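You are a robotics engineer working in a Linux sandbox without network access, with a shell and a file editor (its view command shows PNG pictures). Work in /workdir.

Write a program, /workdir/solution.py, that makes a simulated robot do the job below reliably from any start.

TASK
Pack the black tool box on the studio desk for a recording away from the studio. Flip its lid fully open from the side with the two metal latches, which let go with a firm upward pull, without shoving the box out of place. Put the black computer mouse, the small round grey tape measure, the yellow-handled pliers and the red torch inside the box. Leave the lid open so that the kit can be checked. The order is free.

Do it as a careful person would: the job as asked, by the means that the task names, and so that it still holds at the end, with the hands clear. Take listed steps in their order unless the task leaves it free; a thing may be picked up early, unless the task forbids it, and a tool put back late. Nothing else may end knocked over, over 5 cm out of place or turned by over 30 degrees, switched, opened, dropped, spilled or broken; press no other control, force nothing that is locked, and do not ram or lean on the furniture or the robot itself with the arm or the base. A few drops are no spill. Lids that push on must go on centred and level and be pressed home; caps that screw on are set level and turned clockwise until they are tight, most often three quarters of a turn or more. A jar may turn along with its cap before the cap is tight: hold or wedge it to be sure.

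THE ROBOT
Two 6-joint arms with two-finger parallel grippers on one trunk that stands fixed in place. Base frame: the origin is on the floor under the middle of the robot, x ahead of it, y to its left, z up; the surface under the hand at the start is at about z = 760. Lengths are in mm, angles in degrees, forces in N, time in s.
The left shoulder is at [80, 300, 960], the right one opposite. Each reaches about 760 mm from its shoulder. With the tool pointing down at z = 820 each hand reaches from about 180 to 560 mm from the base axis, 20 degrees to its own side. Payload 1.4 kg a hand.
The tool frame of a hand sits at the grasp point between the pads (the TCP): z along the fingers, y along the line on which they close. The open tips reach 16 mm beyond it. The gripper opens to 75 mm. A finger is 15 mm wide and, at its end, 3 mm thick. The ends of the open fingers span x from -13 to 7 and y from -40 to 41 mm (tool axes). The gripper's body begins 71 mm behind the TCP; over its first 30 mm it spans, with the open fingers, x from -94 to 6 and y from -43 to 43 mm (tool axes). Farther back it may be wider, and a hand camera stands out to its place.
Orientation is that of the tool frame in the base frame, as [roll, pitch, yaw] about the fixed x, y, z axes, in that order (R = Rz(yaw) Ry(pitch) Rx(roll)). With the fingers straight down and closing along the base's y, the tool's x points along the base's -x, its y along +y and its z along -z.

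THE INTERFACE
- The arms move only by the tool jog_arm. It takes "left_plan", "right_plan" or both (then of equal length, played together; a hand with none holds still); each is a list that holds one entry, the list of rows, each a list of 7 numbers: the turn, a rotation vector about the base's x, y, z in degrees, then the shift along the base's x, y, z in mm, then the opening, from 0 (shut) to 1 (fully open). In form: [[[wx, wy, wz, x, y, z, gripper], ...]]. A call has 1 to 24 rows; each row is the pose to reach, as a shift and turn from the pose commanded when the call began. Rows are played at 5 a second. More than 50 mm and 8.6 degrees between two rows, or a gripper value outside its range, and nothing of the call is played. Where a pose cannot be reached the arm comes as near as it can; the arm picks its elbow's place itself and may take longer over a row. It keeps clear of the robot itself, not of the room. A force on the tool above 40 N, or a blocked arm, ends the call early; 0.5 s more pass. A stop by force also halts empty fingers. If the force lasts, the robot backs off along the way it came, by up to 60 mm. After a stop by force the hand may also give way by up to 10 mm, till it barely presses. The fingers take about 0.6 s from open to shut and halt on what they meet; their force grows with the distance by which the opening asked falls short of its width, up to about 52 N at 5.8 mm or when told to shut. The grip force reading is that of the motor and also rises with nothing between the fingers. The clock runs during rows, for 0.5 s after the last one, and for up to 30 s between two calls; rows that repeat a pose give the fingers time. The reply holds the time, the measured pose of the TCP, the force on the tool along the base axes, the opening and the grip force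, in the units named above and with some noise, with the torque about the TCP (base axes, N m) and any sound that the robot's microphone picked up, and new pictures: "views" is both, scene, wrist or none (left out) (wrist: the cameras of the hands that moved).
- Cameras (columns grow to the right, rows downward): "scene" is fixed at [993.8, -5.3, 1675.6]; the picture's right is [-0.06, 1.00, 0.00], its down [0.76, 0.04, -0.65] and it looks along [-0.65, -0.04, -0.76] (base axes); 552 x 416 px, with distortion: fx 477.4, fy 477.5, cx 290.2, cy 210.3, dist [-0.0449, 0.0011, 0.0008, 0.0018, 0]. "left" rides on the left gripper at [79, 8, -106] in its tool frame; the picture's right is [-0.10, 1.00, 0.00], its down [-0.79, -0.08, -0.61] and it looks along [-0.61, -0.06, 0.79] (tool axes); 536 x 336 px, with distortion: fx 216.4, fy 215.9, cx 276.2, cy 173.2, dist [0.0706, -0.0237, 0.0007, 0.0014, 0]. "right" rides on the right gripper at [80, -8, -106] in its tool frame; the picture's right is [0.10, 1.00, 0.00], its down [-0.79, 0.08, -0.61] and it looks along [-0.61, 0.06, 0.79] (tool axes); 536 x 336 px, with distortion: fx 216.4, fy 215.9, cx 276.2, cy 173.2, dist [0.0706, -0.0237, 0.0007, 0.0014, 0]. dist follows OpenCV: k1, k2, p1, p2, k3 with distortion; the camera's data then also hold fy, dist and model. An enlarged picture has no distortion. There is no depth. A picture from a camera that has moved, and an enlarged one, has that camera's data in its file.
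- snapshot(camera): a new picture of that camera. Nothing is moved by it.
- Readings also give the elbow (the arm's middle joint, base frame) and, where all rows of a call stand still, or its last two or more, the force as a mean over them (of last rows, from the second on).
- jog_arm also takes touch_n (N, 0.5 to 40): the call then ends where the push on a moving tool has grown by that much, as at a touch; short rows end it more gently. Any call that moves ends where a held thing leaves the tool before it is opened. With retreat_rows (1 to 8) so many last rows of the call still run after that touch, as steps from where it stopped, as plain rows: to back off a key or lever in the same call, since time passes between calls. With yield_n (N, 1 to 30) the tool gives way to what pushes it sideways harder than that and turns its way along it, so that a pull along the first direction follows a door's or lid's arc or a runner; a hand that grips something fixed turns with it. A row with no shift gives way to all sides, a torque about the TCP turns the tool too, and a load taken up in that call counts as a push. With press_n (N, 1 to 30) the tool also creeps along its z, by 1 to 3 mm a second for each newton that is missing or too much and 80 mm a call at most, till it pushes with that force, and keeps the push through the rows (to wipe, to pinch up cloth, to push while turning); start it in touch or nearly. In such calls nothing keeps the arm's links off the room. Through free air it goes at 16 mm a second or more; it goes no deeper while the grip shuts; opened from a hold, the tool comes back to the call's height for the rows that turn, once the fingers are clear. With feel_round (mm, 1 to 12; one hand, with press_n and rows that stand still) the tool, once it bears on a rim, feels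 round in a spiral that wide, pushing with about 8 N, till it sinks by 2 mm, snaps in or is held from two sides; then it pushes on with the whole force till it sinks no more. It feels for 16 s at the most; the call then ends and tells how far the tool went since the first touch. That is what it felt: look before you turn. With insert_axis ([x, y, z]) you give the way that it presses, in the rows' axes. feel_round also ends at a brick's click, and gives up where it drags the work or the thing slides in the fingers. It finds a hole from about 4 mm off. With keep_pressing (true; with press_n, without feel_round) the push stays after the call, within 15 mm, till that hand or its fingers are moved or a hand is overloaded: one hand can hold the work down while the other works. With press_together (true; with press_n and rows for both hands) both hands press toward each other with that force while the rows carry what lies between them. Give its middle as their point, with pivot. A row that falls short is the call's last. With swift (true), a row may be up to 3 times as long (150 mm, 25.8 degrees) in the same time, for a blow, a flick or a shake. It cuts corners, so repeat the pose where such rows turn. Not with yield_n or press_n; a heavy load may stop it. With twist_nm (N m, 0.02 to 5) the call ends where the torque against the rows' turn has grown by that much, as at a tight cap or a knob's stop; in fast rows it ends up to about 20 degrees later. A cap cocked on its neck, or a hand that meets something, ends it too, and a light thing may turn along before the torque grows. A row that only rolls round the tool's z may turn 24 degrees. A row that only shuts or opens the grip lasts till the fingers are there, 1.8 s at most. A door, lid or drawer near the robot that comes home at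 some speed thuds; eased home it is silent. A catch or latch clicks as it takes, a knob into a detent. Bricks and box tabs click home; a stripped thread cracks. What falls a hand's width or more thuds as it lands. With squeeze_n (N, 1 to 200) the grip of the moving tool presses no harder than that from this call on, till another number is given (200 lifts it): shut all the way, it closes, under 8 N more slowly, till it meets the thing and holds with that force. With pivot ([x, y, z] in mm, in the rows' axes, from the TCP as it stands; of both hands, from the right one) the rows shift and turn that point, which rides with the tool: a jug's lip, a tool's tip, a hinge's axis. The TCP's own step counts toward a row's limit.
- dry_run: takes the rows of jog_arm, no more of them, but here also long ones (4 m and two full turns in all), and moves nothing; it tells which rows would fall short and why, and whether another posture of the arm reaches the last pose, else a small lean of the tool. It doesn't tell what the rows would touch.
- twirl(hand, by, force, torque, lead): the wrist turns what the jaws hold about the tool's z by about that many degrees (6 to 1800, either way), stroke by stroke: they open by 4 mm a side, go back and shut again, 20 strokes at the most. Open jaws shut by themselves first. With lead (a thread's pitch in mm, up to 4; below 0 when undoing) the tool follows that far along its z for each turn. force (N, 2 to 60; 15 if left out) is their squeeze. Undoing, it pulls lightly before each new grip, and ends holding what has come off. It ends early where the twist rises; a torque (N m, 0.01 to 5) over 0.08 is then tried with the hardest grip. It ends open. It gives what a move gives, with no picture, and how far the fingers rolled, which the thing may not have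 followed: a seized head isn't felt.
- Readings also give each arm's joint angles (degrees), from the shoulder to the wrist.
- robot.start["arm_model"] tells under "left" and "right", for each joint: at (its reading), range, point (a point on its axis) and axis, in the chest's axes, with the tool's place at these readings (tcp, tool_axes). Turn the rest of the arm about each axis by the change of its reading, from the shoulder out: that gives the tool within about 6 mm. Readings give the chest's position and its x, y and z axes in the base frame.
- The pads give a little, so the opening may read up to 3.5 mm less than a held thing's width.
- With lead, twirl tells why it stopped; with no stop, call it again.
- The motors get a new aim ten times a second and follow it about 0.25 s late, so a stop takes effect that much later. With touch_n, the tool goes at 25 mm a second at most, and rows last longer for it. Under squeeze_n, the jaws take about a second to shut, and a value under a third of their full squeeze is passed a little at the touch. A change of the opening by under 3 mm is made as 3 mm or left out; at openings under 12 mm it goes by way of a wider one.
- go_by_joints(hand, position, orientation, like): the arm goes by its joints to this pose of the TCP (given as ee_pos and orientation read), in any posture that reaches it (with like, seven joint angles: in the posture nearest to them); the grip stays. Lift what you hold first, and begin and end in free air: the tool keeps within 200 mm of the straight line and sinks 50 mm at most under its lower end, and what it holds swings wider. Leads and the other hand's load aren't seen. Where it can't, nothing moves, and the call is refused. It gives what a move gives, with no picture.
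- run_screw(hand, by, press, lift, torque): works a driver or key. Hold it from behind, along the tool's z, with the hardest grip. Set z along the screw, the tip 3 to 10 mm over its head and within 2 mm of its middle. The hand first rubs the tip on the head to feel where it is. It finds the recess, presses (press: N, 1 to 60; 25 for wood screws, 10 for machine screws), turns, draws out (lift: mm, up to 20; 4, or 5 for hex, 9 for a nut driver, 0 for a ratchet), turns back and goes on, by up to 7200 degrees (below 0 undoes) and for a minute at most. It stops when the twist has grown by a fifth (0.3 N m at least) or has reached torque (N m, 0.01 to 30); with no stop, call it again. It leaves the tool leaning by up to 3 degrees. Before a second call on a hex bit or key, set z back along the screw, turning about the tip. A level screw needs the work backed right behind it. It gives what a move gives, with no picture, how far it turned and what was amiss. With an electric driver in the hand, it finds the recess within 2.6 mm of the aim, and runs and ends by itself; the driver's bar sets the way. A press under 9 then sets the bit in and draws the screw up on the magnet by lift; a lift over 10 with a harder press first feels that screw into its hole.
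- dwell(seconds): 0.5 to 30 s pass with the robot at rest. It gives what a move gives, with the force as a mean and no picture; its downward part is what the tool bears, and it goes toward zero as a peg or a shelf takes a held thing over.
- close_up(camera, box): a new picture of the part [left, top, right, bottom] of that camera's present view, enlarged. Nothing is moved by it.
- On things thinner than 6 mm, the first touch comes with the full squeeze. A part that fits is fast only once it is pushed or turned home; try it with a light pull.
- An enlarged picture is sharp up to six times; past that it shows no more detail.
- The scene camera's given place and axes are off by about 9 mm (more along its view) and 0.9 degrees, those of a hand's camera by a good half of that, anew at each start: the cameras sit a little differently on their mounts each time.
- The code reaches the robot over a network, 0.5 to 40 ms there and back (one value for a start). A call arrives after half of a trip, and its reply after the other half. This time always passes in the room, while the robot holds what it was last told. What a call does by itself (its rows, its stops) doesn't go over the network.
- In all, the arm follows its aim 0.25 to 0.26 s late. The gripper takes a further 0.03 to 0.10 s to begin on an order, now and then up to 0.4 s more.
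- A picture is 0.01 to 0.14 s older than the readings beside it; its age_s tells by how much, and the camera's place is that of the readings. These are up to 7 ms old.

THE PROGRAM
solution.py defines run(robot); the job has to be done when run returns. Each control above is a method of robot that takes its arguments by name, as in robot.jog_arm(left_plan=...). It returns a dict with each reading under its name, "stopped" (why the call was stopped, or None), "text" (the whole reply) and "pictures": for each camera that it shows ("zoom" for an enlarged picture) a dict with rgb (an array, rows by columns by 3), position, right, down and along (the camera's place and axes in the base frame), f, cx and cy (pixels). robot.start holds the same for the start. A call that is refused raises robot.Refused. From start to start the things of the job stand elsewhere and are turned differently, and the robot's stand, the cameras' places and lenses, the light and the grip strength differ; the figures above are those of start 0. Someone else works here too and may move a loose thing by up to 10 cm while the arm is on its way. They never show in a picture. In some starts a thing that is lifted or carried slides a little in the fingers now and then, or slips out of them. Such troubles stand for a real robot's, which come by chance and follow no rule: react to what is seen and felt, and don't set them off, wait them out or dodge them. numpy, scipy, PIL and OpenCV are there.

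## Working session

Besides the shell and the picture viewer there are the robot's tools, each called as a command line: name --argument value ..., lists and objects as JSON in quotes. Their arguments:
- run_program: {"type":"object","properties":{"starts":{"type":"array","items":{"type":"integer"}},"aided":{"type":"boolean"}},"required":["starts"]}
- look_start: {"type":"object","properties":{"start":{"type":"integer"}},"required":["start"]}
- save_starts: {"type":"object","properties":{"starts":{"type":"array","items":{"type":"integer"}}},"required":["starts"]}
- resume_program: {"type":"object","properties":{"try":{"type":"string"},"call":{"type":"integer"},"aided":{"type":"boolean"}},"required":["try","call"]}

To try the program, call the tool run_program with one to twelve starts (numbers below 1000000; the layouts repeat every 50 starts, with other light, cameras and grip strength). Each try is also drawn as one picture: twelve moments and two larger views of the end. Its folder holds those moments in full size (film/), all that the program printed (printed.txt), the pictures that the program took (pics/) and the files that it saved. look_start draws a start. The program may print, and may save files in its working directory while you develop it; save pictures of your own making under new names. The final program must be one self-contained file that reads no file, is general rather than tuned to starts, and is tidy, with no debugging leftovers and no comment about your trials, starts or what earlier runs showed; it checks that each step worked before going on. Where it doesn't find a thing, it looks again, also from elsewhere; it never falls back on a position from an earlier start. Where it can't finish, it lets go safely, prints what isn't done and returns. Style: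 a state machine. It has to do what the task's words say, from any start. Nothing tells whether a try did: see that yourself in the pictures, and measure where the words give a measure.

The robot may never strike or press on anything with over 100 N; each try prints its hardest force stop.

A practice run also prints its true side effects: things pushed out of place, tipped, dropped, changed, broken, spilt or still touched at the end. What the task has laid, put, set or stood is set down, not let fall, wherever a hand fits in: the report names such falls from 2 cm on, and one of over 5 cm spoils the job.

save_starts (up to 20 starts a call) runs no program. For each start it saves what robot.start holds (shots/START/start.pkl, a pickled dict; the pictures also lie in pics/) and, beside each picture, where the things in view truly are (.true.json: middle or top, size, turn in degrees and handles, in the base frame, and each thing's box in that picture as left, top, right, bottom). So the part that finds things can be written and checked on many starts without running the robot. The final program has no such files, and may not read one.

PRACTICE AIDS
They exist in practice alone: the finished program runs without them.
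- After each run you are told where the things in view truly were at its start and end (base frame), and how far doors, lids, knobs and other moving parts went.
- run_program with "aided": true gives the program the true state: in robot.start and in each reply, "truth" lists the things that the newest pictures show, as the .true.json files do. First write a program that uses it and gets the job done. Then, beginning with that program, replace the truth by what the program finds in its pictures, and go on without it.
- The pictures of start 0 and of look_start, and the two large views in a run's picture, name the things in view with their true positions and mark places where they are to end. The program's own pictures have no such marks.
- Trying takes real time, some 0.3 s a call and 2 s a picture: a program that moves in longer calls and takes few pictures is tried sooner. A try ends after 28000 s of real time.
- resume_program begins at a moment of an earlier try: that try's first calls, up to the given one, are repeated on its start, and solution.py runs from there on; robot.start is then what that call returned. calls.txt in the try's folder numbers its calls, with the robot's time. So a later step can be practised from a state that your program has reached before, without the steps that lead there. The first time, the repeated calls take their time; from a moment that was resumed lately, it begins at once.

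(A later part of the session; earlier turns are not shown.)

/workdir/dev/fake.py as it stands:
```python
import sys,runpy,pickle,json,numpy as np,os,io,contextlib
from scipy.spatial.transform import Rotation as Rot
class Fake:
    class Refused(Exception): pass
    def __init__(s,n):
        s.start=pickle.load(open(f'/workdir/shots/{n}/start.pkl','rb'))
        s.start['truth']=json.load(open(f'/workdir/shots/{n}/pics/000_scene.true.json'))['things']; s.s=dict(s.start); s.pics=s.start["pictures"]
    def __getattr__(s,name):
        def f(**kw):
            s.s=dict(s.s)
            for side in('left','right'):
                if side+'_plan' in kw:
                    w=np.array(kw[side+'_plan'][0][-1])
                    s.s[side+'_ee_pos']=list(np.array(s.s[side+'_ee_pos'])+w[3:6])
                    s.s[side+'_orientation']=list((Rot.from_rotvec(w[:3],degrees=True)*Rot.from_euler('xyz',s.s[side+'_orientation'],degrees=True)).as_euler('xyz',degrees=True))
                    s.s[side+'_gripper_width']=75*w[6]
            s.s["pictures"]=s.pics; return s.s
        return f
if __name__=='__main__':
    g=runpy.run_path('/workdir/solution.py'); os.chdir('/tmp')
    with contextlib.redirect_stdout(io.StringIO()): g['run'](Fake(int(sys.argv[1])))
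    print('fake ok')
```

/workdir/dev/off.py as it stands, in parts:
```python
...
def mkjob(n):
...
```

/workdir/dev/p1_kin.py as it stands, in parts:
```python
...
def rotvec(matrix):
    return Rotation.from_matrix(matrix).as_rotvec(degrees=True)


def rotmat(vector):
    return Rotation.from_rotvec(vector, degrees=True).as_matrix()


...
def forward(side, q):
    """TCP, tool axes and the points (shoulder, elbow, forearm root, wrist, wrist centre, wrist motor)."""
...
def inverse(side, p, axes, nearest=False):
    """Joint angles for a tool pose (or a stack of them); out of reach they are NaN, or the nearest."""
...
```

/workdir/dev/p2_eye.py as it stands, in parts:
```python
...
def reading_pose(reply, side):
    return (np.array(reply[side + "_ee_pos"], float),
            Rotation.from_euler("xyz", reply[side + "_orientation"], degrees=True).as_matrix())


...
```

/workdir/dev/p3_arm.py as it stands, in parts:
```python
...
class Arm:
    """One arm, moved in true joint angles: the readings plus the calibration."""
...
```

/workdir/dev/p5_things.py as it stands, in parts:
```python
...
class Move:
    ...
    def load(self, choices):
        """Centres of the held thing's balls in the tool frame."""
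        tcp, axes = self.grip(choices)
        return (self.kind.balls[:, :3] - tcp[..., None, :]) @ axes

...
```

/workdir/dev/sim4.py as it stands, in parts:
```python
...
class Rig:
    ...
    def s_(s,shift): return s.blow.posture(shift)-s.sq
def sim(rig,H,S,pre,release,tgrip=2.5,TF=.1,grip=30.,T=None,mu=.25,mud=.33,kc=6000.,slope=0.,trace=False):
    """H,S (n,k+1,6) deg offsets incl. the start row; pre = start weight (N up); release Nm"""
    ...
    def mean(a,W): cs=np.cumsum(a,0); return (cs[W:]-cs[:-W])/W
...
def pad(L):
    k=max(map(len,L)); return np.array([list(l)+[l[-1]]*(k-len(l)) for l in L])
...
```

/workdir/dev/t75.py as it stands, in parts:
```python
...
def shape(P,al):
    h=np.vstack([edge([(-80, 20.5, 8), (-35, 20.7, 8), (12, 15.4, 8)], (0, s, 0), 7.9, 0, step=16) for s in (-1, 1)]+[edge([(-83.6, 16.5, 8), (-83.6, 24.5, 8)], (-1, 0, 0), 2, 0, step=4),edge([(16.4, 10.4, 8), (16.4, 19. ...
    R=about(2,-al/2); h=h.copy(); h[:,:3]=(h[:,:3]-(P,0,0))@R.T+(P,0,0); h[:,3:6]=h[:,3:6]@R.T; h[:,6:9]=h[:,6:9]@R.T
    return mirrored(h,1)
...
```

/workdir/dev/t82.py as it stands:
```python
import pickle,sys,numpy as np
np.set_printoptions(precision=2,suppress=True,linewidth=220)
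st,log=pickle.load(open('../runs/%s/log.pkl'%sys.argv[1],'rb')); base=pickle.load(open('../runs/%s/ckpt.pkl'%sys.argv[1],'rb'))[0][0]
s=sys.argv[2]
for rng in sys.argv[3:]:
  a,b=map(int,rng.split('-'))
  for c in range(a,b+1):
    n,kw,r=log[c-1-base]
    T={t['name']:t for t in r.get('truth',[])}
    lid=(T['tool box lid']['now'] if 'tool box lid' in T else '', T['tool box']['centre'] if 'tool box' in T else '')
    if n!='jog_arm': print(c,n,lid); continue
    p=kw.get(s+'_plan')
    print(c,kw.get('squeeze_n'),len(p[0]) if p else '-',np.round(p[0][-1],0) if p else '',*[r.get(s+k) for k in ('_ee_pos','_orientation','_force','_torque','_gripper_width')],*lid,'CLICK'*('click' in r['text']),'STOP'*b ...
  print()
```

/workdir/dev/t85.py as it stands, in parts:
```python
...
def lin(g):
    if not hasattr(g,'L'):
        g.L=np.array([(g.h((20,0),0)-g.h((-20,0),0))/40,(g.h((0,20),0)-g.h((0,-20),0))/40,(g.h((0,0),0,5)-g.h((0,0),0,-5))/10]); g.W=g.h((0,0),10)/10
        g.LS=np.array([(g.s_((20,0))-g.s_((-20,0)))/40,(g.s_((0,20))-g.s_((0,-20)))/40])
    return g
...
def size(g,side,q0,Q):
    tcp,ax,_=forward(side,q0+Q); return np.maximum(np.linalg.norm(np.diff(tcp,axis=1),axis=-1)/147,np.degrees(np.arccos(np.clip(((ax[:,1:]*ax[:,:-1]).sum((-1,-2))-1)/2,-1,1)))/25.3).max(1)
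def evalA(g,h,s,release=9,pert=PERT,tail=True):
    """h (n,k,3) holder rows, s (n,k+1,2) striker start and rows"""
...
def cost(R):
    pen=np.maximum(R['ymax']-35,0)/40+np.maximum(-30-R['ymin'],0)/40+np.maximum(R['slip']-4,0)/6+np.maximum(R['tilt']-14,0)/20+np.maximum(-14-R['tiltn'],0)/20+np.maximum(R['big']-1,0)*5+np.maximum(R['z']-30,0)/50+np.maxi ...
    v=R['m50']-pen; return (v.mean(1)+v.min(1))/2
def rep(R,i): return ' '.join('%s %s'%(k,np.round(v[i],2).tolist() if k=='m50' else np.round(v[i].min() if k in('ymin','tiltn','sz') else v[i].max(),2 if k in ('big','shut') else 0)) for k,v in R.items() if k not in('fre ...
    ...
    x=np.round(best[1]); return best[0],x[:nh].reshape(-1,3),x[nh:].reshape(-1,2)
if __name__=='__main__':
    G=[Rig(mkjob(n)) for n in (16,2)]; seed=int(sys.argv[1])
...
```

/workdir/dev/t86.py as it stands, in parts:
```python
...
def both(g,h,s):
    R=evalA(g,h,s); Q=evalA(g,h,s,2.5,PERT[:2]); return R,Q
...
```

```bash
cd /workdir/dev; cat > t87.py <<'EOF'
from off import *
st,log=pickle.load(open('../runs/059_start20/log.pkl','rb')); s='left'
aim=None
for c,(n,kw,r) in enumerate(log,1):
    if n!='jog_arm': continue
    if aim is None: aim=reading_pose(st,s)
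    p=kw.get(s+'_plan')
    if r['stopped']: aim=reading_pose(r,s)
    elif p: row=np.array(p[0][-1]); aim=(aim[0]+row[3:6],rotmat(row[:3])@aim[1])
    if c in (171,172,173,178,179,247,292,382,422,463,241,221):
        q=inverse(s,*reading_pose(r,s),nearest=True); qc=inverse(s,*aim,nearest=True)
        tcp,ax,_=forward(s,q+np.vstack([np.zeros(6),np.degrees(1e-4)*np.eye(6)]))
        J=np.c_[(tcp[1:]-tcp[0])/1000,np.radians(rotvec(ax[1:]@ax[0].T))]/1e-4
        e=qc-q; w=np.linalg.solve(J,Arm.STIFFNESS*np.radians(e))
        # hinge toward -x: closing moment about +y
        print(c,'err',e,'F',w[:3],'T',np.round(w[3:],2),'closing %.2f'%(w[0]*.067-w[2]*.106+w[4]),'CLICK'*('click' in r['text']))
EOF
python3 t87.py; python3 - <<'EOF'
import pickle
st,log=pickle.load(open('/workdir/runs/059_start20/log.pkl','rb'))
print(log[178][2]['text']); print(log[178][2].keys())
EOF
```

```text
171 err [ 0.4  0.6  2.2 -0.8  1.1 -0.3] F [-110.6   14.7  -58.4] T [ -6.7 -29.2   6. ] closing -30.40 
172 err [ 0.3  1.5  3.3  0.5  2.  -0.1] F [-148.9   19.3  -79.8] T [ -8.8 -39.1   7.9] closing -40.60 
173 err [ 0.4  0.7  5.  -0.3  2.  -0.1] F [-332.3   42.2 -169.7] T [-19.4 -86.9  17.6] closing -91.18 
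178 err [0.  0.4 0.5 0.7 0.  0.1] F [-3.9  0.6 -3.2] T [-0.3 -1.   0.2] closing -0.90 
179 err [ 0.2  3.6 -5.  -1.8 -0.7 -0.1] F [308.3 -38.4 146.2] T [ 17.1  78.7 -15.7] closing 83.80 CLICK
221 err [-0.5 -0.4 -0.3 -1.4 -0.9 -0.6] F [ 0.4 -1.9  1. ] T [ 0.1 -0.1  0.1] closing -0.14 
241 err [0.3 1.  0.1 2.1 1.  0.7] F [12.2 -0.9  3.9] T [ 0.8  3.5 -0.5] closing 3.87 
247 err [ 0.   1.3 -0.2 -4.2 -0.1 -0.1] F [15.7 -2.4  2. ] T [ 0.5  2.9 -0.6] closing 3.75 CLICK
292 err [ 0.2  4.2 -6.7  0.5 -0.6  0.6] F [616.  -85.5 303.3] T [ 35.7 161.1 -27.2] closing 170.25 CLICK
382 err [ 0.2  0.8  0.8 -4.  -0.4 -0.4] F [-10.2   2.2 -10.4] T [-1.2 -3.9  0.4] closing -3.50 CLICK
422 err [ 0.1  2.7 -3.3 -2.4 -0.8  0.7] F [237.9 -30.9 112.9] T [ 12.7  61.1 -10.3] closing 65.06 CLICK
463 err [ 0.1  1.  -0.2 -3.8 -0.5  0.3] F [12.  -1.1  1. ] T [ 0.1  2.  -0.7] closing 2.73 CLICK
t: 380.3
left_ee_pos: [583.7, 182.8, 962.1]
left_orientation: [-168.2, -3.7, -87.8]
left_force: [-8.6, 1.8, 2.5]
left_torque: [0.18, -0.35, 0.15]
left_gripper_width: 22.3
left_grasp_force: 53.6
left_joint angles: [7.5, 56.4, 0.0, 27.1, 84.3, 88.4, 100.2]
left_elbow: [298.0, 269.0, 1106.1]
right_ee_pos: [420.7, 174.7, 879.9]
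right_orientation: [-111.0, -34.7, -63.4]
right_force: [1.7, 4.6, -3.1]
right_torque: [0.06, -0.01, 0.02]
right_gripper_width: 0.0
right_grasp_force: 0.1
right_joint angles: [67.8, 58.4, 0.0, 85.0, -26.0, 140.2, -104.9]
right_elbow: [152.1, -72.8, 1098.0]
left joints allow a turn about the tool's z of: [0.0, -10.0]
chest position: [-0.1, 0.0, 959.9]
chest axes: [[1.0, 0.0, 0.0002], [0.0, 1.0, 0.0], [-0.0002, 0.0, 1.0]]
heard: click
stops so far: 2, the hardest at 40 N
dict_keys(['stopped', 'text', 't', 'left_ee_pos', 'left_orientation', 'left_force', 'left_torque', 'left_gripper_width', 'left_grasp_force', 'left_joint angles', 'left_elbow', 'right_ee_pos', 'right_orientation', 'right_force', 'right_torque', 'right_gripper_width', 'right_grasp_force', 'right_joint angles', 'right_elbow', "left joints allow a turn about the tool's z of", 'chest position', 'chest axes', 'heard', 'stops so far', 'truth', 'pictures'])
```

```bash
cd /workdir/dev; cat > t88.py <<'EOF'
from t85 import *
import t85
KP=np.array([(0,0,30,.1,2.5,0),(-5,4,32,.115,3.2,0),(5,-4,27,.085,1.8,0),(4,-4,29,.11,3,0)])
TAIL=np.array([(-20,0,14),(0,5,10)])
def evalK(g,h,s,release=9,pert=KP):
    lin(g); n,k=h.shape[:2]; P=len(pert)
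    H=np.concatenate([np.concatenate([np.zeros((n,1,3)),h],1)@g.L-7*g.W,np.tile(TAIL@g.L+6*g.W,(n,1,1))],1)
    S=np.concatenate([s,np.tile([75,0],(n,1,1))],1)@g.LS
    big=np.maximum(size(g,g.lift.side,g.hq,H[:,:k+1]),size(g,g.blow.side,g.sq,S[:,:k+1]))
    H=np.repeat(H,P,0); S=np.repeat(S,P,0); p=np.tile(pert,(n,1)); S=S+(p[:,:2]@g.LS)[:,None]
    R=sim(g,H,S,0,release,tgrip=p[:,4],TF=p[:,3],grip=p[:,2],T=.2*k+.6)
    R={a:b.reshape(n,P) for a,b in R.items()}; R['big']=big[:,None]+0*R['m50']; return R
def cost3(g,h,s):
    R=evalK(g,h,s); Q=evalK(g,h,s,2.8,KP[:2])
    v=cost(R)-np.maximum(R['m50'].mean(1)-3.6,0)*.7-np.maximum(R['slip'].max(1)-2,0)/8-np.maximum(R['st'].max(1)-8,0)/30
    pen=np.maximum(Q['shut']-.6,0)/4+np.maximum(abs(Q['ye'])-15,0)/50+np.maximum(Q['phi']-28,0)/30
    return v-pen.mean(1)
def optimise(G,h,s,sh,ss,iters=14,n=100,seed=0):
    rng=np.random.default_rng(seed); mu=np.r_[np.ravel(h),np.ravel(s)].astype(float); sd=np.r_[np.broadcast_to(sh,np.shape(h)).ravel(),np.broadcast_to(ss,np.shape(s)).ravel()].astype(float); nh=np.size(h); best=(-9,mu); sd[nh:nh+2]=0
    for it in range(iters):
        X=mu+sd*rng.normal(size=(n,len(mu))); X[0]=mu; X[1]=best[1]; X[:,nh+2]=np.minimum(X[:,nh+2],100)
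        v=np.mean([cost3(g,X[:,:nh].reshape(n,-1,3),X[:,nh:].reshape(n,-1,2)) for g in G],0); o=np.argsort(-v)[:n//8]
        if v[o[0]]>best[0]: best=(v[o[0]],X[o[0]])
        w=np.linspace(1,.3,len(o)); w/=w.sum(); new=w@X[o]; sd=.65*sd+.35*np.sqrt(w@(X[o]-mu)**2); mu=new
    x=np.round(best[1]); return best[0],x[:nh].reshape(-1,3),x[nh:].reshape(-1,2)
if __name__=='__main__':
    G=[Rig(mkjob(n)) for n in (7,34,20)]; seed=int(sys.argv[1]); A=np.array
    h,s=[([(40,-65,0),(105,65,0)],[(75,0),(88,0),(-58,12),(30,0)]),([(10,-40,-5),(90,65,15)],[(75,0),(88,0),(-58,12),(30,0)])][seed]
    if seed==0:
        for g in G: print('   old',rep(evalK(g,A([h]),A([s])),0))
    t=time.time(); v,h,s=optimise(G,h,s,(16,18,6),(10,6),iters=20); print(round(v,2),h.tolist(),s.tolist(),round(time.time()-t))
    for g in G:
        for R in (evalK(g,h[None],s[None]),evalK(g,h[None],s[None],2.8)): print('   ',rep(R,0),flush=True)
EOF
export OMP_NUM_THREADS=1 OPENBLAS_NUM_THREADS=1; (timeout 570 python3 t88.py 0 > /tmp/o0.txt 2>&1 &) ; timeout 570 python3 t88.py 1 > /tmp/o1.txt 2>&1; sleep 15; cat /tmp/o0.txt /tmp/o1.txt
```

```text
   old m50 [2.1, 2.06, 2.13, 1.88] shut 0.0 phi 0.0 tilt 4.0 tiltn -0.0 ymin 0.0 ymax 26.0 ye 10.0 z 7.0 slip -0.0 N 66.0 sz -5.0 st 10.0 big 0.98
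   old m50 [2.69, 2.67, 2.71, 2.47] shut 0.0 phi 0.0 tilt 6.0 tiltn 0.0 ymin -0.0 ymax 18.0 ye 9.0 z 10.0 slip 0.0 N 62.0 sz -7.0 st 13.0 big 0.98
   old m50 [2.44, 2.39, 2.41, 2.06] shut 0.0 phi 0.0 tilt 3.0 tiltn -0.0 ymin -0.0 ymax 32.0 ye 24.0 z 4.0 slip 2.0 N 67.0 sz -6.0 st 15.0 big 0.99
3.07 [[33.0, 18.0, 14.0], [92.0, 138.0, 8.0]] [[75.0, 0.0], [84.0, -2.0], [-62.0, 31.0], [39.0, -4.0]] 375
    m50 [3.31, 3.27, 3.36, 3.13] shut 0.0 phi 0.0 tilt 13.0 tiltn 0.0 ymin -25.0 ymax 30.0 ye -16.0 z 26.0 slip 1.0 N 64.0 sz -6.0 st 12.0 big 1.0
    m50 [2.4, 2.44, 2.54, 2.6] shut 0.0 phi 22.0 tilt 7.0 tiltn -6.0 ymin -5.0 ymax 30.0 ye 3.0 z 11.0 slip 1.0 N 64.0 sz -8.0 st 19.0 big 1.0
    m50 [3.58, 3.51, 3.63, 3.41] shut 0.0 phi 0.0 tilt 14.0 tiltn 0.0 ymin -27.0 ymax 35.0 ye -17.0 z 38.0 slip 1.0 N 63.0 sz -5.0 st 13.0 big 1.0
    m50 [2.38, 2.36, 2.41, 2.4] shut 0.0 phi 27.0 tilt 9.0 tiltn -10.0 ymin -6.0 ymax 35.0 ye 0.0 z 16.0 slip 1.0 N 63.0 sz -8.0 st 19.0 big 1.0
    m50 [3.58, 3.52, 3.59, 3.43] shut 0.0 phi 0.0 tilt 9.0 tiltn 0.0 ymin -6.0 ymax 50.0 ye 5.0 z 23.0 slip 3.0 N 62.0 sz -5.0 st 15.0 big 1.01
    m50 [2.32, 2.34, 2.46, 2.4] shut 0.0 phi 23.0 tilt 8.0 tiltn -9.0 ymin -4.0 ymax 50.0 ye 2.0 z 15.0 slip 2.0 N 62.0 sz -8.0 st 20.0 big 1.01
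3.06 [[28.0, 35.0, 13.0], [85.0, 134.0, 10.0]] [[75.0, 0.0], [83.0, 2.0], [-65.0, 14.0], [44.0, -9.0]] 371
    m50 [3.23, 3.2, 3.26, 3.03] shut 0.0 phi 0.0 tilt 14.0 tiltn 0.0 ymin -27.0 ymax 31.0 ye -17.0 z 27.0 slip 0.0 N 64.0 sz -9.0 st 10.0 big 0.99
    m50 [2.5, 2.53, 2.54, 3.03] shut 0.0 phi 22.0 tilt 12.0 tiltn -6.0 ymin -17.0 ymax 31.0 ye -3.0 z 22.0 slip 0.0 N 64.0 sz -10.0 st 10.0 big 0.99
    m50 [3.57, 3.51, 3.61, 3.39] shut 0.0 phi 0.0 tilt 14.0 tiltn 0.0 ymin -27.0 ymax 36.0 ye -17.0 z 38.0 slip 1.0 N 63.0 sz -15.0 st 13.0 big 0.99
    m50 [2.36, 2.36, 2.39, 2.37] shut 0.0 phi 28.0 tilt 9.0 tiltn -10.0 ymin -10.0 ymax 36.0 ye -2.0 z 16.0 slip 1.0 N 63.0 sz -10.0 st 13.0 big 0.99
    m50 [3.56, 3.51, 3.59, 3.42] shut 0.0 phi 0.0 tilt 10.0 tiltn 0.0 ymin -6.0 ymax 50.0 ye 4.0 z 24.0 slip 2.0 N 62.0 sz -15.0 st 14.0 big 1.0
    m50 [2.33, 2.34, 2.41, 2.39] shut 0.0 phi 23.0 tilt 7.0 tiltn -9.0 ymin -8.0 ymax 50.0 ye -0.0 z 14.0 slip 2.0 N 62.0 sz -10.0 st 14.0 big 1.0
```

```bash
cd /workdir/dev; grep -n "jog\|swung\|blow\|for " x10.py | cut -c1-240 | head -20; cat ../runs/041*/printed.txt | cut -c1-160 | tail -12; cat > t89.py <<'EOF'
from sim4 import *
W=-7; s0=[(-72,4),(70,0),(75,0)]; s1=[(88,0),(-58,12),(30,0),(75,0)]
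cases={'old0':([((48,62),W),((-25,0),W),((0,4),2)],s0),
'old1':([((40,-65),W),((105,65),W),((-28,0),W),((0,4),2)],s1),
'70,90':([((70,90),W),((-30,0),W),((0,0),W)],s0),
'80,118':([((80,118),W),((-30,0),W),((0,0),W)],s0),
'new':([((30,25),W,13),((88,135),W,9),((-20,0),6,14),((0,5),6,10)],[(84,0),(-63,20),(40,-5),(75,0)]),
}
for n in (7,10,20):
  g=Rig(mkjob(n)); print(n)
  for tg in (2.5,.8,.01):
    pre=0; H=pad([[g.h((0,0),W)]+[g.h(*r) for r in h] for h,_ in cases.values()]); S=pad([[g.s_(x) for x in (g.blow.START,*s)] for _,s in cases.values()])
    R=sim(g,H,S,0,9,tgrip=tg); print('  tgrip',tg,dict(zip(cases,np.round(R['m50'],2).tolist())),R['slip'],R['ymax'])
EOF
export OMP_NUM_THREADS=1 OPENBLAS_NUM_THREADS=1; python3 t89.py
```

```text
2:def swung(side, q, shift):
7:    lift, blow = self.plan_unlatch(); R = self.robot
8:    note("lift", lift.side, lift.angle, lift.choice, round(lift.value), type(blow).__name__, blow.choice, round(blow.value))
9:    helper = self.arms[blow.side]
11:    self.go(helper, blow.posture(10 - blow.RUN_UP, -15), 25)
13:    for pre, h1, h2 in ((0, (45, 58), (-20, 0)), (0, (55, 70), (-25, 0)), (0, (70, 90), (-25, 0)), (0, (80, 118), (-30, 0)), (8, (85, 110), (-10, -20)), (14, (100, 100), (-10, -25))):
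14:        helper.follow(joint_line(helper.goal, blow.posture(-75)), 12); helper.settle()
16:        rows = [arm.order(swung(arm.side, q, B @ (0, *h)), p * UP) for h, p in ((h1, pre), (h2, 3), ((0, 0), 3))]
17:        jog({arm: rows, helper: [helper.order(blow.posture(run)) for run in (72, -70, -75)]}, swift=True)
18:        watch(self, "blow", pre, h1, "width", arm.width, arm.miss @ B)
19:        helper.follow(joint_line(helper.goal, blow.posture(-75)), 25)
63 blow 0 (45, 58) width 21.6 [-12.3 -18.6   4.2] | lid -0.0 z 1 1 box [-14.3 -19.5] -3.0
71   back [ 2.4 -5.3 -1. ] | lid -0.0 z 1 1 box [-4.9 -1.3] -1.0
  call 76 STOP stopped in row 2 (left hand): the force on the tool passed its limit at 40 N (the readings are from after the stop); the commanded pose is now th
77 blow 0 (55, 70) width 21.6 [0. 0. 0.] | lid -0.0 z 1 1 box [-16.    0.2] -2.0
84   back [ 0.  -5.5 -0.5] | lid -0.0 z 1 1 box [-6.   0.7] -1.0
91 blow 0 (70, 90) width 21.6 [ -6.7 -11.7   2.9] | lid -0.0 z 1 1 box [-12.4 -13.5] -2.0
99   back [ 2.5 -1.3 -0.5] | lid -0.0 z 1 1 box [-1.9 -2.1] -2.0
  call 105 STOP stopped in row 2 (left hand): the force on the tool passed its limit at 40 N (the readings are from after the stop); the commanded pose is now t
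106 blow 0 (80, 118) width 0.0 [0. 0. 0.] | lid 2.4 z 1 9 box [-4.1  2.8] 0.0
110 left | lid 2.4 z 1 10 box [-4.1  2.8] 0.0
== 111 done t 156
Not done: the pliers is not in the box; the torch is not in the box; the mouse is not in the box; the tape measure is not in the box; the lid is not open.
7
  tgrip 2.5 {'old0': 1.74, 'old1': 2.54, '70,90': 2.17, '80,118': 2.58, 'new': 3.25} [-0.  -0.  -0.  -0.   0.8] [ 5.7 19.7 11.9 15.  16.1]
  tgrip 0.8 {'old0': 1.74, 'old1': 2.54, '70,90': 2.17, '80,118': 2.58, 'new': 3.26} [-0.  -0.  -0.  -0.   0.9] [ 5.7 19.7 11.9 15.  16.5]
  tgrip 0.01 {'old0': 1.65, 'old1': 2.33, '70,90': 2.35, '80,118': 2.82, 'new': 3.23} [-0.  -0.  -0.   0.   1.5] [ 5.5 20.1 11.5 13.7 31.8]
10
  tgrip 2.5 {'old0': 1.97, 'old1': 2.55, '70,90': 2.38, '80,118': 2.63, 'new': 3.41} [-0.  -0.  -0.   0.7  2. ] [ 4.6 19.1  9.9 13.  12.9]
  tgrip 0.8 {'old0': 1.97, 'old1': 2.55, '70,90': 2.38, '80,118': 2.63, 'new': 3.42} [-0.  -0.  -0.   0.7  2.2] [ 4.6 19.1  9.9 13.  13.5]
  tgrip 0.01 {'old0': 1.9, 'old1': 2.52, '70,90': 2.5, '80,118': 3.04, 'new': 3.12} [-0.  -0.  -0.   0.9  1.2] [ 4.5 18.8  9.8 12.5 28.6]
20
  tgrip 2.5 {'old0': 2.01, 'old1': 2.88, '70,90': 2.66, '80,118': 3.1, 'new': 3.64} [-0.   1.5  0.6  4.   2.8] [10.4 23.1 17.1 20.4 33.3]
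  tgrip 0.8 {'old0': 2.01, 'old1': 2.89, '70,90': 2.66, '80,118': 3.13, 'new': 3.64} [-0.   1.3  0.6  3.6  2.9] [10.4 23.  17.1 20.2 33.6]
  tgrip 0.01 {'old0': 2.05, 'old1': 2.9, '70,90': 2.92, '80,118': 3.18, 'new': 3.27} [-0.   0.8  0.9  1.8  3.2] [ 9.9 24.  15.6 16.7 42. ]
```

```bash
cd /workdir/dev; cat > t90.py <<'EOF'
from t85 import *
W=17
for n in (16,2,27,35,22,9,31):
  g=Rig(mkjob(n)); lin(g); print(n,g.lift.side,g.lift.choice,type(g.blow).__name__,g.blow.choice,round(g.blow.value))
  if not g.flick: continue
  A=np.array
  for name,h,s in (('old0',[(0,-20,0),(0,-36,0)],[(18,93),(-42,75)]),('pump',[(-18,35,18),(-3,-110,9),(0,-15,0)],[(-14,-77),(58,33),(-20,126)]),('pump2',[(-18,35,12),(-3,-110,6),(0,-15,0)],[(-10,-77),(42,45),(-25,115)])):
    h=A([h],float); s=A([[(-2,-52)]+s],float); R=evalA(g,h,s); Q=evalA(g,h,s,2.0)
    big=size(g,g.lift.side,g.hq,A([[g.h((0,0),W)]+[g.h(r[:2],W,r[2]) for r in h[0]]])),size(g,g.blow.side,g.sq,A([[g.s_(r) for r in s[0]]]))
    print('  ',name,np.round(R['m50'][0],2).tolist(),'tilt %.0f ye %.0f'%(R['tilt'].max(),R['ye'].mean()),'| shut %.1f phi %.0f ymax %.0f ye %.0f st %.0f'%(Q['shut'].max(),Q['phi'].max(),Q['ymax'].max(),Q['ye'].mean(),Q['st'].max()),np.round(np.ravel(big),2).tolist())
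EOF
export OMP_NUM_THREADS=1 OPENBLAS_NUM_THREADS=1; python3 t90.py
```

```text
16 left [  1.  -12.6  10.1  33.2  -3.3] Flick [ -3.   -0.8   9.6 -89.8] 6
   old0 [2.16, 2.24, 2.33, 2.35] tilt 4 ye 6 | shut 0.1 phi 21 ymax 47 ye 25 st 76 [0.15, 0.98]
   pump [3.28, 3.2, 3.26, 3.38] tilt 9 ye -18 | shut 0.0 phi 17 ymax 24 ye 12 st 92 [0.96, 0.88]
   pump2 [3.09, 2.97, 3.2, 3.16] tilt 10 ye -18 | shut 0.0 phi 16 ymax 15 ye 8 st 90 [0.97, 0.89]
2 left [ 1.  -8.2  8.3 29.3 -0.2] Flick [  1.   11.7   9.4 -81.9] 6
   old0 [2.1, 2.15, 2.28, 2.27] tilt 5 ye 2 | shut 0.0 phi 18 ymax 31 ye 20 st 77 [0.15, 0.98]
   pump [2.48, 2.74, 2.32, 2.23] tilt 8 ye -19 | shut 0.0 phi 16 ymax 19 ye 10 st 90 [1.03, 0.88]
   pump2 [2.92, 2.88, 2.96, 2.8] tilt 7 ye -12 | shut 0.0 phi 12 ymax 16 ye 8 st 95 [0.99, 0.89]
27 left [ 0.8  1.3 13.  38.7  0.7] Flick [ 10.5  27.3   3.3 -82.7] 3
   old0 [2.07, 2.08, 2.2, 2.11] tilt 6 ye 7 | shut 0.0 phi 18 ymax 36 ye 29 st 76 [0.15, 0.98]
   pump [2.19, 2.26, 3.08, 2.12] tilt 10 ye -28 | shut 0.0 phi 17 ymax 47 ye 8 st 112 [1.0, 0.88]
   pump2 [2.23, 2.33, 3.04, 2.19] tilt 8 ye -19 | shut 0.0 phi 15 ymax 28 ye 9 st 110 [0.93, 0.89]
35 left [  0.4 -20.2  21.4  34.2 -18. ] Flick [ -0.2 -20.   -1.9 -68.6] 9
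   old0 [2.28, 2.28, 2.43, 2.4] tilt 4 ye 5 | shut 0.0 phi 22 ymax 57 ye 24 st 78 [0.11, 0.99]
   pump [3.2, 3.04, 3.32, 3.15] tilt 8 ye -26 | shut 0.0 phi 18 ymax 21 ye 3 st 90 [0.93, 1.22]
   pump2 [3.11, 2.89, 3.23, 2.98] tilt 7 ye -21 | shut 0.0 phi 16 ymax 16 ye -0 st 93 [0.95, 0.89]
22 right [ 0.2 37.2  6.9 -5.  17.7] Flick [ -0.2   3.    0.  -89. ] 13
   old0 [2.5, 2.23, 2.54, 2.38] tilt 4 ye -6 | shut 3.0 phi 28 ymax 38 ye 21 st 84 [0.15, 0.99]
   pump [3.18, 2.89, 3.28, 3.1] tilt 9 ye -4 | shut 1.8 phi 32 ymax 17 ye 3 st 81 [0.95, 0.89]
   pump2 [3.08, 2.85, 3.23, 3.03] tilt 9 ye -5 | shut 1.1 phi 31 ymax 6 ye 2 st 91 [0.98, 0.9]
9 left [  0.8 -10.8  11.5  38.6   0.9] Flick [  4.2  -6.2   0.2 -74.4] 7
   old0 [2.18, 2.23, 2.34, 2.35] tilt 5 ye 6 | shut 0.1 phi 20 ymax 44 ye 29 st 77 [0.15, 0.98]
   pump [2.72, 2.7, 3.08, 2.56] tilt 10 ye -23 | shut 0.0 phi 17 ymax 23 ye 12 st 91 [0.97, 0.88]
   pump2 [2.8, 2.94, 3.12, 2.91] tilt 10 ye -18 | shut 0.0 phi 16 ymax 14 ye 8 st 89 [0.94, 0.89]
31 left [ 0.1 -9.4  9.7 32.5  0.4] Flick [ -1.    6.3   5.9 -85.8] 7
   old0 [2.12, 2.19, 2.3, 2.3] tilt 5 ye 4 | shut 0.0 phi 19 ymax 39 ye 24 st 77 [0.15, 0.98]
   pump [3.27, 3.08, 3.11, 3.17] tilt 8 ye -20 | shut 0.0 phi 17 ymax 23 ye 12 st 92 [0.97, 0.88]
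   pump2 [3.1, 2.86, 3.15, 3.06] tilt 8 ye -15 | shut 0.0 phi 14 ymax 15 ye 8 st 93 [0.96, 0.89]
```

```bash
cd /workdir/dev; cat > t91.py <<'EOF'
from t86 import *
G=[Rig(mkjob(n)) for n in (16,2,27,9,35)]; seed=int(sys.argv[1])
h,s=[([(-18,35,12),(-3,-110,6),(0,-15,0)],[(-2,-52),(0,-77),(42,45),(-25,115)]),([(-25,38,8),(-12,-100,4),(0,-15,0)],[(-2,-52),(8,-77),(30,60),(-15,105)])][seed]
t=time.time(); v,h,s=optimise(G,h,s,(12,12,4),(8,9),iters=20,n=80); print(round(v,2),h.tolist(),s.tolist(),round(time.time()-t))
for g in G:
    for R in both(g,h[None],s[None]): print('   ',rep(R,0),flush=True)
EOF
export OMP_NUM_THREADS=1 OPENBLAS_NUM_THREADS=1; (python3 t91.py 0 > /tmp/o0.txt 2>&1 &) ; (python3 t91.py 1 > /tmp/o1.txt 2>&1 &); sleep 540; cat /tmp/o0.txt /tmp/o1.txt
```

```text
(no output)
```

```bash
cat /tmp/o0.txt /tmp/o1.txt; pgrep -af "t91.py"; cd /workdir/dev; ls -l p*.py ../solution.py
```

```text
3.01 [[-59.0, 32.0, 8.0], [-8.0, -96.0, 12.0], [-15.0, -42.0, -3.0]] [[-2.0, -52.0], [2.0, -79.0], [60.0, 9.0], [-18.0, 134.0]] 629
    m50 [3.28, 3.05, 3.41, 3.28] shut 0.0 phi 1.0 tilt 7.0 tiltn -2.0 ymin -20.0 ymax 38.0 ye -17.0 z 32.0 slip -0.0 N 44.0 sz -70.0 st 101.0 big 0.98
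    m50 [1.95, 1.97] shut 0.0 phi 11.0 tilt 2.0 tiltn -6.0 ymin -6.0 ymax 32.0 ye 1.0 z 29.0 slip -0.0 N 44.0 sz -65.0 st 91.0 big 0.98
    m50 [3.17, 2.97, 3.25, 3.02] shut 0.0 phi 1.0 tilt 6.0 tiltn -2.0 ymin -14.0 ymax 32.0 ye -7.0 z 30.0 slip -0.0 N 43.0 sz -69.0 st 103.0 big 0.98
    m50 [2.03, 2.03] shut 0.0 phi 10.0 tilt 4.0 tiltn -7.0 ymin -7.0 ymax 27.0 ye 6.0 z 27.0 slip -0.0 N 38.0 sz -65.0 st 97.0 big 0.98
    m50 [3.15, 2.95, 3.29, 3.18] shut 0.0 phi 1.0 tilt 8.0 tiltn -1.0 ymin -31.0 ymax 35.0 ye -12.0 z 35.0 slip 0.0 N 44.0 sz -69.0 st 102.0 big 0.99
    m50 [1.98, 2.06] shut 0.0 phi 13.0 tilt 4.0 tiltn -8.0 ymin -7.0 ymax 30.0 ye 8.0 z 33.0 slip -0.0 N 40.0 sz -65.0 st 91.0 big 0.99
    m50 [3.31, 3.04, 3.44, 3.22] shut 0.0 phi 1.0 tilt 7.0 tiltn -1.0 ymin -28.0 ymax 38.0 ye -19.0 z 34.0 slip -0.0 N 46.0 sz -70.0 st 104.0 big 0.98
    m50 [2.02, 2.02] shut 0.0 phi 13.0 tilt 2.0 tiltn -7.0 ymin -5.0 ymax 32.0 ye 3.0 z 31.0 slip -0.0 N 44.0 sz -65.0 st 92.0 big 0.98
    m50 [3.35, 3.08, 3.49, 3.26] shut 0.0 phi 1.0 tilt 5.0 tiltn -2.0 ymin -18.0 ymax 37.0 ye -13.0 z 38.0 slip -0.0 N 42.0 sz -69.0 st 100.0 big 0.97
    m50 [1.96, 1.99] shut 0.0 phi 12.0 tilt 1.0 tiltn -5.0 ymin -8.0 ymax 31.0 ye -1.0 z 36.0 slip -0.0 N 39.0 sz -64.0 st 85.0 big 0.97
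2.95 [[-47.0, 32.0, 13.0], [-8.0, -105.0, 13.0], [-8.0, -40.0, -3.0]] [[-2.0, -52.0], [11.0, -81.0], [52.0, 40.0], [-12.0, 125.0]] 643
    m50 [3.21, 3.0, 3.33, 3.2] shut 0.0 phi 1.0 tilt 10.0 tiltn -1.0 ymin -21.0 ymax 28.0 ye -18.0 z 31.0 slip -0.0 N 49.0 sz -71.0 st 100.0 big 1.0
    m50 [1.85, 1.88] shut 0.0 phi 13.0 tilt 5.0 tiltn -7.0 ymin -3.0 ymax 23.0 ye 3.0 z 29.0 slip -0.0 N 42.0 sz -66.0 st 89.0 big 1.0
    m50 [3.13, 2.94, 3.2, 3.0] shut 0.0 phi 1.0 tilt 8.0 tiltn -1.0 ymin -10.0 ymax 25.0 ye -7.0 z 29.0 slip -0.0 N 45.0 sz -70.0 st 104.0 big 1.0
    m50 [1.86, 1.87] shut 0.0 phi 10.0 tilt 7.0 tiltn -6.0 ymin -4.0 ymax 21.0 ye 3.0 z 27.0 slip -0.0 N 45.0 sz -65.0 st 95.0 big 1.0
    m50 [3.14, 2.94, 3.25, 3.17] shut 0.0 phi 1.0 tilt 10.0 tiltn -1.0 ymin -32.0 ymax 27.0 ye -10.0 z 36.0 slip 0.0 N 48.0 sz -72.0 st 102.0 big 0.99
    m50 [1.89, 1.98] shut 0.0 phi 13.0 tilt 7.0 tiltn -8.0 ymin -7.0 ymax 23.0 ye 4.0 z 34.0 slip -0.0 N 44.0 sz -67.0 st 90.0 big 0.99
    m50 [3.29, 3.02, 3.39, 3.17] shut 0.0 phi 1.0 tilt 9.0 tiltn -1.0 ymin -27.0 ymax 29.0 ye -18.0 z 34.0 slip -0.0 N 49.0 sz -71.0 st 104.0 big 0.98
    m50 [1.87, 1.91] shut 0.0 phi 15.0 tilt 5.0 tiltn -9.0 ymin -3.0 ymax 24.0 ye 10.0 z 32.0 slip -0.0 N 45.0 sz -66.0 st 91.0 big 0.98
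    m50 [3.33, 3.05, 3.46, 3.21] shut 0.0 phi 1.0 tilt 7.0 tiltn -1.0 ymin -23.0 ymax 29.0 ye -16.0 z 38.0 slip -0.0 N 45.0 sz -69.0 st 101.0 big 0.97
    m50 [1.98, 1.91] shut 0.0 phi 14.0 tilt 3.0 tiltn -4.0 ymin -7.0 ymax 24.0 ye -3.0 z 35.0 slip -0.0 N 42.0 sz -64.0 st 83.0 big 0.97
-rw-r--r-- 1 agent agent 104913 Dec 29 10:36 ../solution.py
-rw-r--r-- 1 agent agent    478 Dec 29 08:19 p0_head.py
-rw-r--r-- 1 agent agent  13311 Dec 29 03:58 p1_kin.py
-rw-r--r-- 1 agent agent   6882 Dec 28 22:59 p2_eye.py
-rw-r--r-- 1 agent agent   4940 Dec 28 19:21 p2b_cal.py
-rw-r--r-- 1 agent agent   9580 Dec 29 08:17 p2c_find.py
-rw-r--r-- 1 agent agent   8645 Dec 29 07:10 p3_arm.py
-rw-r--r-- 1 agent agent  12559 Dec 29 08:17 p4_box.py
-rw-r--r-- 1 agent agent  13192 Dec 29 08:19 p5_things.py
-rw-r--r-- 1 agent agent  30194 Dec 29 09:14 p6_job.py
-rw-r--r-- 1 agent agent   2972 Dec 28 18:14 probe_bot.py
-rw-r--r-- 1 agent agent   3268 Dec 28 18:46 probe_latch.py
```

```bash
cd /workdir; sed -n 9,42p runs/051_start10/printed.txt | cut -c1-170; cd dev; python3 t82.py 051_start10 left 138-143 155-178 | cut -c1-200
```

```text
lift left 18 [ -0.2 -17.2 -23.  -14.8   2.8] 17 Knock [  -0.1    9.9    8.3 -117.5] 9
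  call 76 STOP row 5 (left hand): the arm was blocked
  call 87 STOP row 2 (right hand): the force on the tool passed its limit at 40 N
88 blow 0 width 21.7 | lid -0.0 z 1 1 box [19.2  0.2] 2.0
unlatch: the hands were stopped short
== 91 recover t 188
  anchor left [ -4.6 -13.   -6.6] [-1.5  1.6 -2. ]
  adrift left [-3.  -1.3  5.7]
  adrift right [1.7 1.7 7.1]
box fit [2.6 2.1 2.3] 1.71 0.43 0
== 105 unlatch t 214
lift left 18 [ -0.2 -21.2 -20.6 -13.2   1.3] 17 Knock [  -2.6    9.6    8.4 -117.8] 9
  pull 11 rise 8 20.9
  call 138 STOP row 3 (right hand): the force on the tool passed its limit at 40 N
139 blow 1 width 21.7 | lid 2.2 z 1 9 box [25.7  7.6] 4.0
unlatch: the hands were stopped short
== 142 recover t 286
  anchor left [ -6.6 -10.8 -14.7] [-1.2  2.6 -1.9]
  adrift left [-1.5 -0.2  3.8]
  adrift right [1.2 0.2 3.9]
box fit [3.2 3.3 1.1] 4.0 0.39 0
== 155 unlatch t 304
lift left 18 [ -0.2 -24.  -18.8 -11.3   1.1] 17 Knock [  -1.2   10.     8.7 -117.4] 9
  pull 9 rise 12 22.0
  call 174 STOP row 5 (left hand): the arm was blocked
184 blow 2 width 22.0 | lid 2.7 z 1 11 box [ 22.3 -11.2] 4.0
unlatch: the hands were stopped short
== 187 recover t 367
  adrift left [ 4.1 -4.3  6.7]
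  adrift right [-0.5  3.3 -2.3]
box fit [3.5 3.9 1.7] 4.0 0.42 0
== 199 unlatch t 383
lift left 18 [ -0.9 -22.5 -20.5 -11.8   2.9] 17 Knock [  -1.3    9.4    8.5 -117.3] 9
  pull 7 rise 10 22.0
138 None 4 [ -5. -10.  -1.  18. -15.  66.   0.] [620.2, 111.0, 975.8] [-151.7, -19.9, -85.6] [-6.8, 2.6, -0.9] [0.16, -0.44, 0.26] 21.7 2.2 [631.0, 106.0, 822.0]  STOP
139 snapshot (2.2, [631.0, 106.0, 822.0])
140 None -  [620.2, 111.1, 975.8] [-151.8, -19.9, -85.6] [-6.6, 3.2, -1.3] [0.1, -0.46, 0.25] 21.7 2.2 [631.0, 106.0, 822.0]  
141 200 19 [ -3.   5.  -3.  18.  -7. -13.   0.] [634.3, 104.5, 975.4] [-158.0, -23.4, -86.6] [-15.0, 5.3, 0.1] [-0.03, -0.31, 0.19] 22.0 2.2 [643.0, 98.0, 822.0]  
142 200 3 [-0.  0. -0.  0.  0.  0.  0.] [634.4, 104.5, 975.7] [-158.0, -23.5, -86.6] [-9.9, 2.9, 1.9] [0.11, -0.16, 0.37] 22.0 2.2 [643.0, 98.0, 822.0]  
143 200 3 [-1.  1.  0. -4.  1.  8.  0.] [631.4, 98.6, 975.5] [-159.2, -25.1, -87.2] [-4.4, 1.5, 0.9] [0.02, -0.1, 0.08] 35.1 2.4 [643.0, 98.0, 822.0]  

155 dwell (2.4, [643.0, 98.0, 822.0])
156 200 9 [  19.   11.   32. -140.  270.  -51.    1.] [297.4, 435.2, 1089.3] [-177.1, 27.7, -147.9] [3.7, 0.7, 4.6] [0.0, -0.06, 0.07] 75.0 2.4 [643.0, 98.0, 822.0]  
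157 None -  [297.2, 435.3, 1089.1] [-177.2, 27.7, -147.9] [1.8, 0.4, 2.4] [0.0, -0.03, 0.03] 75.0 2.4 [643.0, 98.0, 822.0]  
158 None -  [297.1, 435.3, 1089.0] [-177.2, 27.7, -147.9] [2.4, 0.6, 1.1] [-0.01, -0.02, -0.01] 75.0 2.4 [643.0, 98.0, 822.0]  
159 200 22 [ -58.    7.   56.  335. -321.  -94.    1.] [628.6, 114.0, 1000.8] [-157.7, -25.6, -87.1] [-10.9, 1.7, -2.9] [0.05, -0.07, -0.01] 50.0 2.4 [643.0, 98.0, 822.0]  
160 200 1 [-0. -1.  0. -1.  4.  9.  1.] [629.5, 115.6, 999.2] [-157.9, -25.8, -86.6] [2.9, -1.0, 0.2] [0.08, -0.06, -0.02] 50.0 2.4 [643.0, 98.0, 822.0]  
161 200 1 [ 0. -0. -1. -1. -1. -1.  1.] [626.8, 114.8, 993.9] [-158.6, -25.7, -86.9] [-1.9, -0.1, -2.1] [0.02, 0.01, 0.06] 50.0 2.4 [643.0, 98.0, 822.0]  
162 200 1 [ 0. -0.  1.  1.  2.  3.  1.] [628.1, 115.6, 1000.1] [-157.8, -25.8, -86.8] [12.2, -1.2, 3.2] [-0.01, 0.09, -0.07] 50.0 2.4 [643.0, 98.0, 822.0]  
163 200 1 [  0.   1.  -1.   1.  -1. -13.   1.] [628.6, 115.8, 999.7] [-157.6, -25.6, -87.2] [2.6, 0.0, 1.2] [-0.04, 0.08, 0.07] 50.0 2.4 [643.0, 98.0, 822.0]  
164 200 5 [ -0.  -0.   0.   9. -14. -27.   1.] [637.2, 105.5, 977.9] [-157.5, -26.0, -87.4] [-10.9, 2.4, -0.8] [0.04, 0.1, -0.04] 50.0 2.4 [643.0, 98.0, 822.0]  
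165 200 3 [  2.   3.   0.  -6.   4. -20.   0.] [637.1, 105.7, 973.3] [-158.2, -25.3, -86.6] [-8.0, 2.5, 1.8] [0.03, -0.02, -0.05] 27.9 2.3 [643.0, 98.0, 822.0]  
166 2 5 [ 1.  1.  0. -2.  1. -7.  0.] [635.8, 105.4, 972.1] [-158.6, -25.2, -86.6] [-7.2, 3.1, 2.0] [-0.03, -0.02, 0.02] 22.4 2.3 [643.0, 98.0, 822.0]  
167 200 3 [0. 0. 0. 0. 0. 0. 0.] [635.8, 105.4, 972.2] [-158.5, -25.3, -86.6] [-6.5, 2.1, 2.7] [0.05, 0.05, 0.0] 22.2 2.3 [643.0, 98.0, 822.0]  
168 200 11 [ -2.  -3.  -3.   7. -18.  32.   0.] [638.9, 102.6, 974.2] [-159.7, -24.7, -86.5] [-9.0, 4.5, -1.2] [-0.39, -0.37, 0.19] 22.2 2.3 [644.0, 97.0, 822.0]  
169 200 2 [-0. -0. -1. -1. -8. -0.  0.] [639.3, 101.4, 974.9] [-159.6, -24.7, -86.7] [-7.0, 5.8, -0.7] [-0.33, -0.1, 0.19] 22.2 2.4 [645.0, 97.0, 822.0]  
170 200 2 [-0. -0. -1. -1. -7. -0.  0.] [640.7, 97.2, 975.3] [-158.9, -24.2, -87.2] [-7.1, 6.1, -1.0] [-0.27, 0.09, 0.12] 22.2 2.5 [646.0, 93.0, 822.0]  
171 200 2 [ 2.  1.  4.  6. 25.  0.  0.] [641.9, 99.6, 975.0] [-158.9, -24.0, -86.8] [-0.9, 1.1, 1.9] [0.01, 0.15, -0.12] 22.2 2.4 [646.0, 93.0, 822.0]  
172 18 6 [ -4. -14.  -1.   2. -11.  69.   0.] [636.8, 99.1, 980.2] [-152.8, -23.9, -89.2] [16.5, -1.4, -0.2] [-0.01, 0.17, -0.25] 22.2 3.2 [646.0, 93.0, 822.0]  
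173 18 5 [-0. -7. -0.  2. -2. 18.  0.] [633.5, 98.7, 984.1] [-148.7, -23.6, -91.0] [7.9, -0.7, -5.1] [-0.15, 0.1, -0.07] 22.0 5.2 [646.0, 93.0, 822.0]  
174 18 5 [-0. -6.  1.  2. -1. 14.  0.] [628.0, 102.0, 977.2] [-146.7, -21.6, -91.3] [0.0, 0.5, -2.0] [-0.07, -0.11, 0.01] 21.7 3.0 [639.0, 96.0, 822.0]  STOP
175 18 24 [-3.  9. -0. 13. -4. -8.  0.] [635.0, 101.3, 975.0] [-156.9, -24.2, -88.0] [-9.5, 1.7, -0.7] [0.1, -0.21, 0.03] 22.2 2.3 [642.0, 94.0, 822.0]  
176 18 6 [-1.  2. -0. -1. -0. -2.  0.] [635.6, 101.2, 974.7] [-158.5, -24.8, -87.5] [-10.2, 2.4, -1.4] [0.13, -0.19, 0.06] 22.2 2.3 [642.0, 94.0, 822.0]  
177 18 3 [ 0. -0. -0.  0.  0.  0.  0.] [635.6, 101.2, 974.7] [-158.5, -24.8, -87.5] [-9.4, 2.7, -0.7] [0.16, -0.18, 0.03] 22.2 2.3 [642.0, 94.0, 822.0]  
178 200 10 [-0. -2. -1. -5.  2. 12.  1.] [639.5, 98.3, 980.4] [-156.1, -26.9, -88.5] [8.1, -1.2, 2.3] [0.04, 0.05, 0.02] 50.4 2.4 [642.0, 94.0, 822.0]  
```

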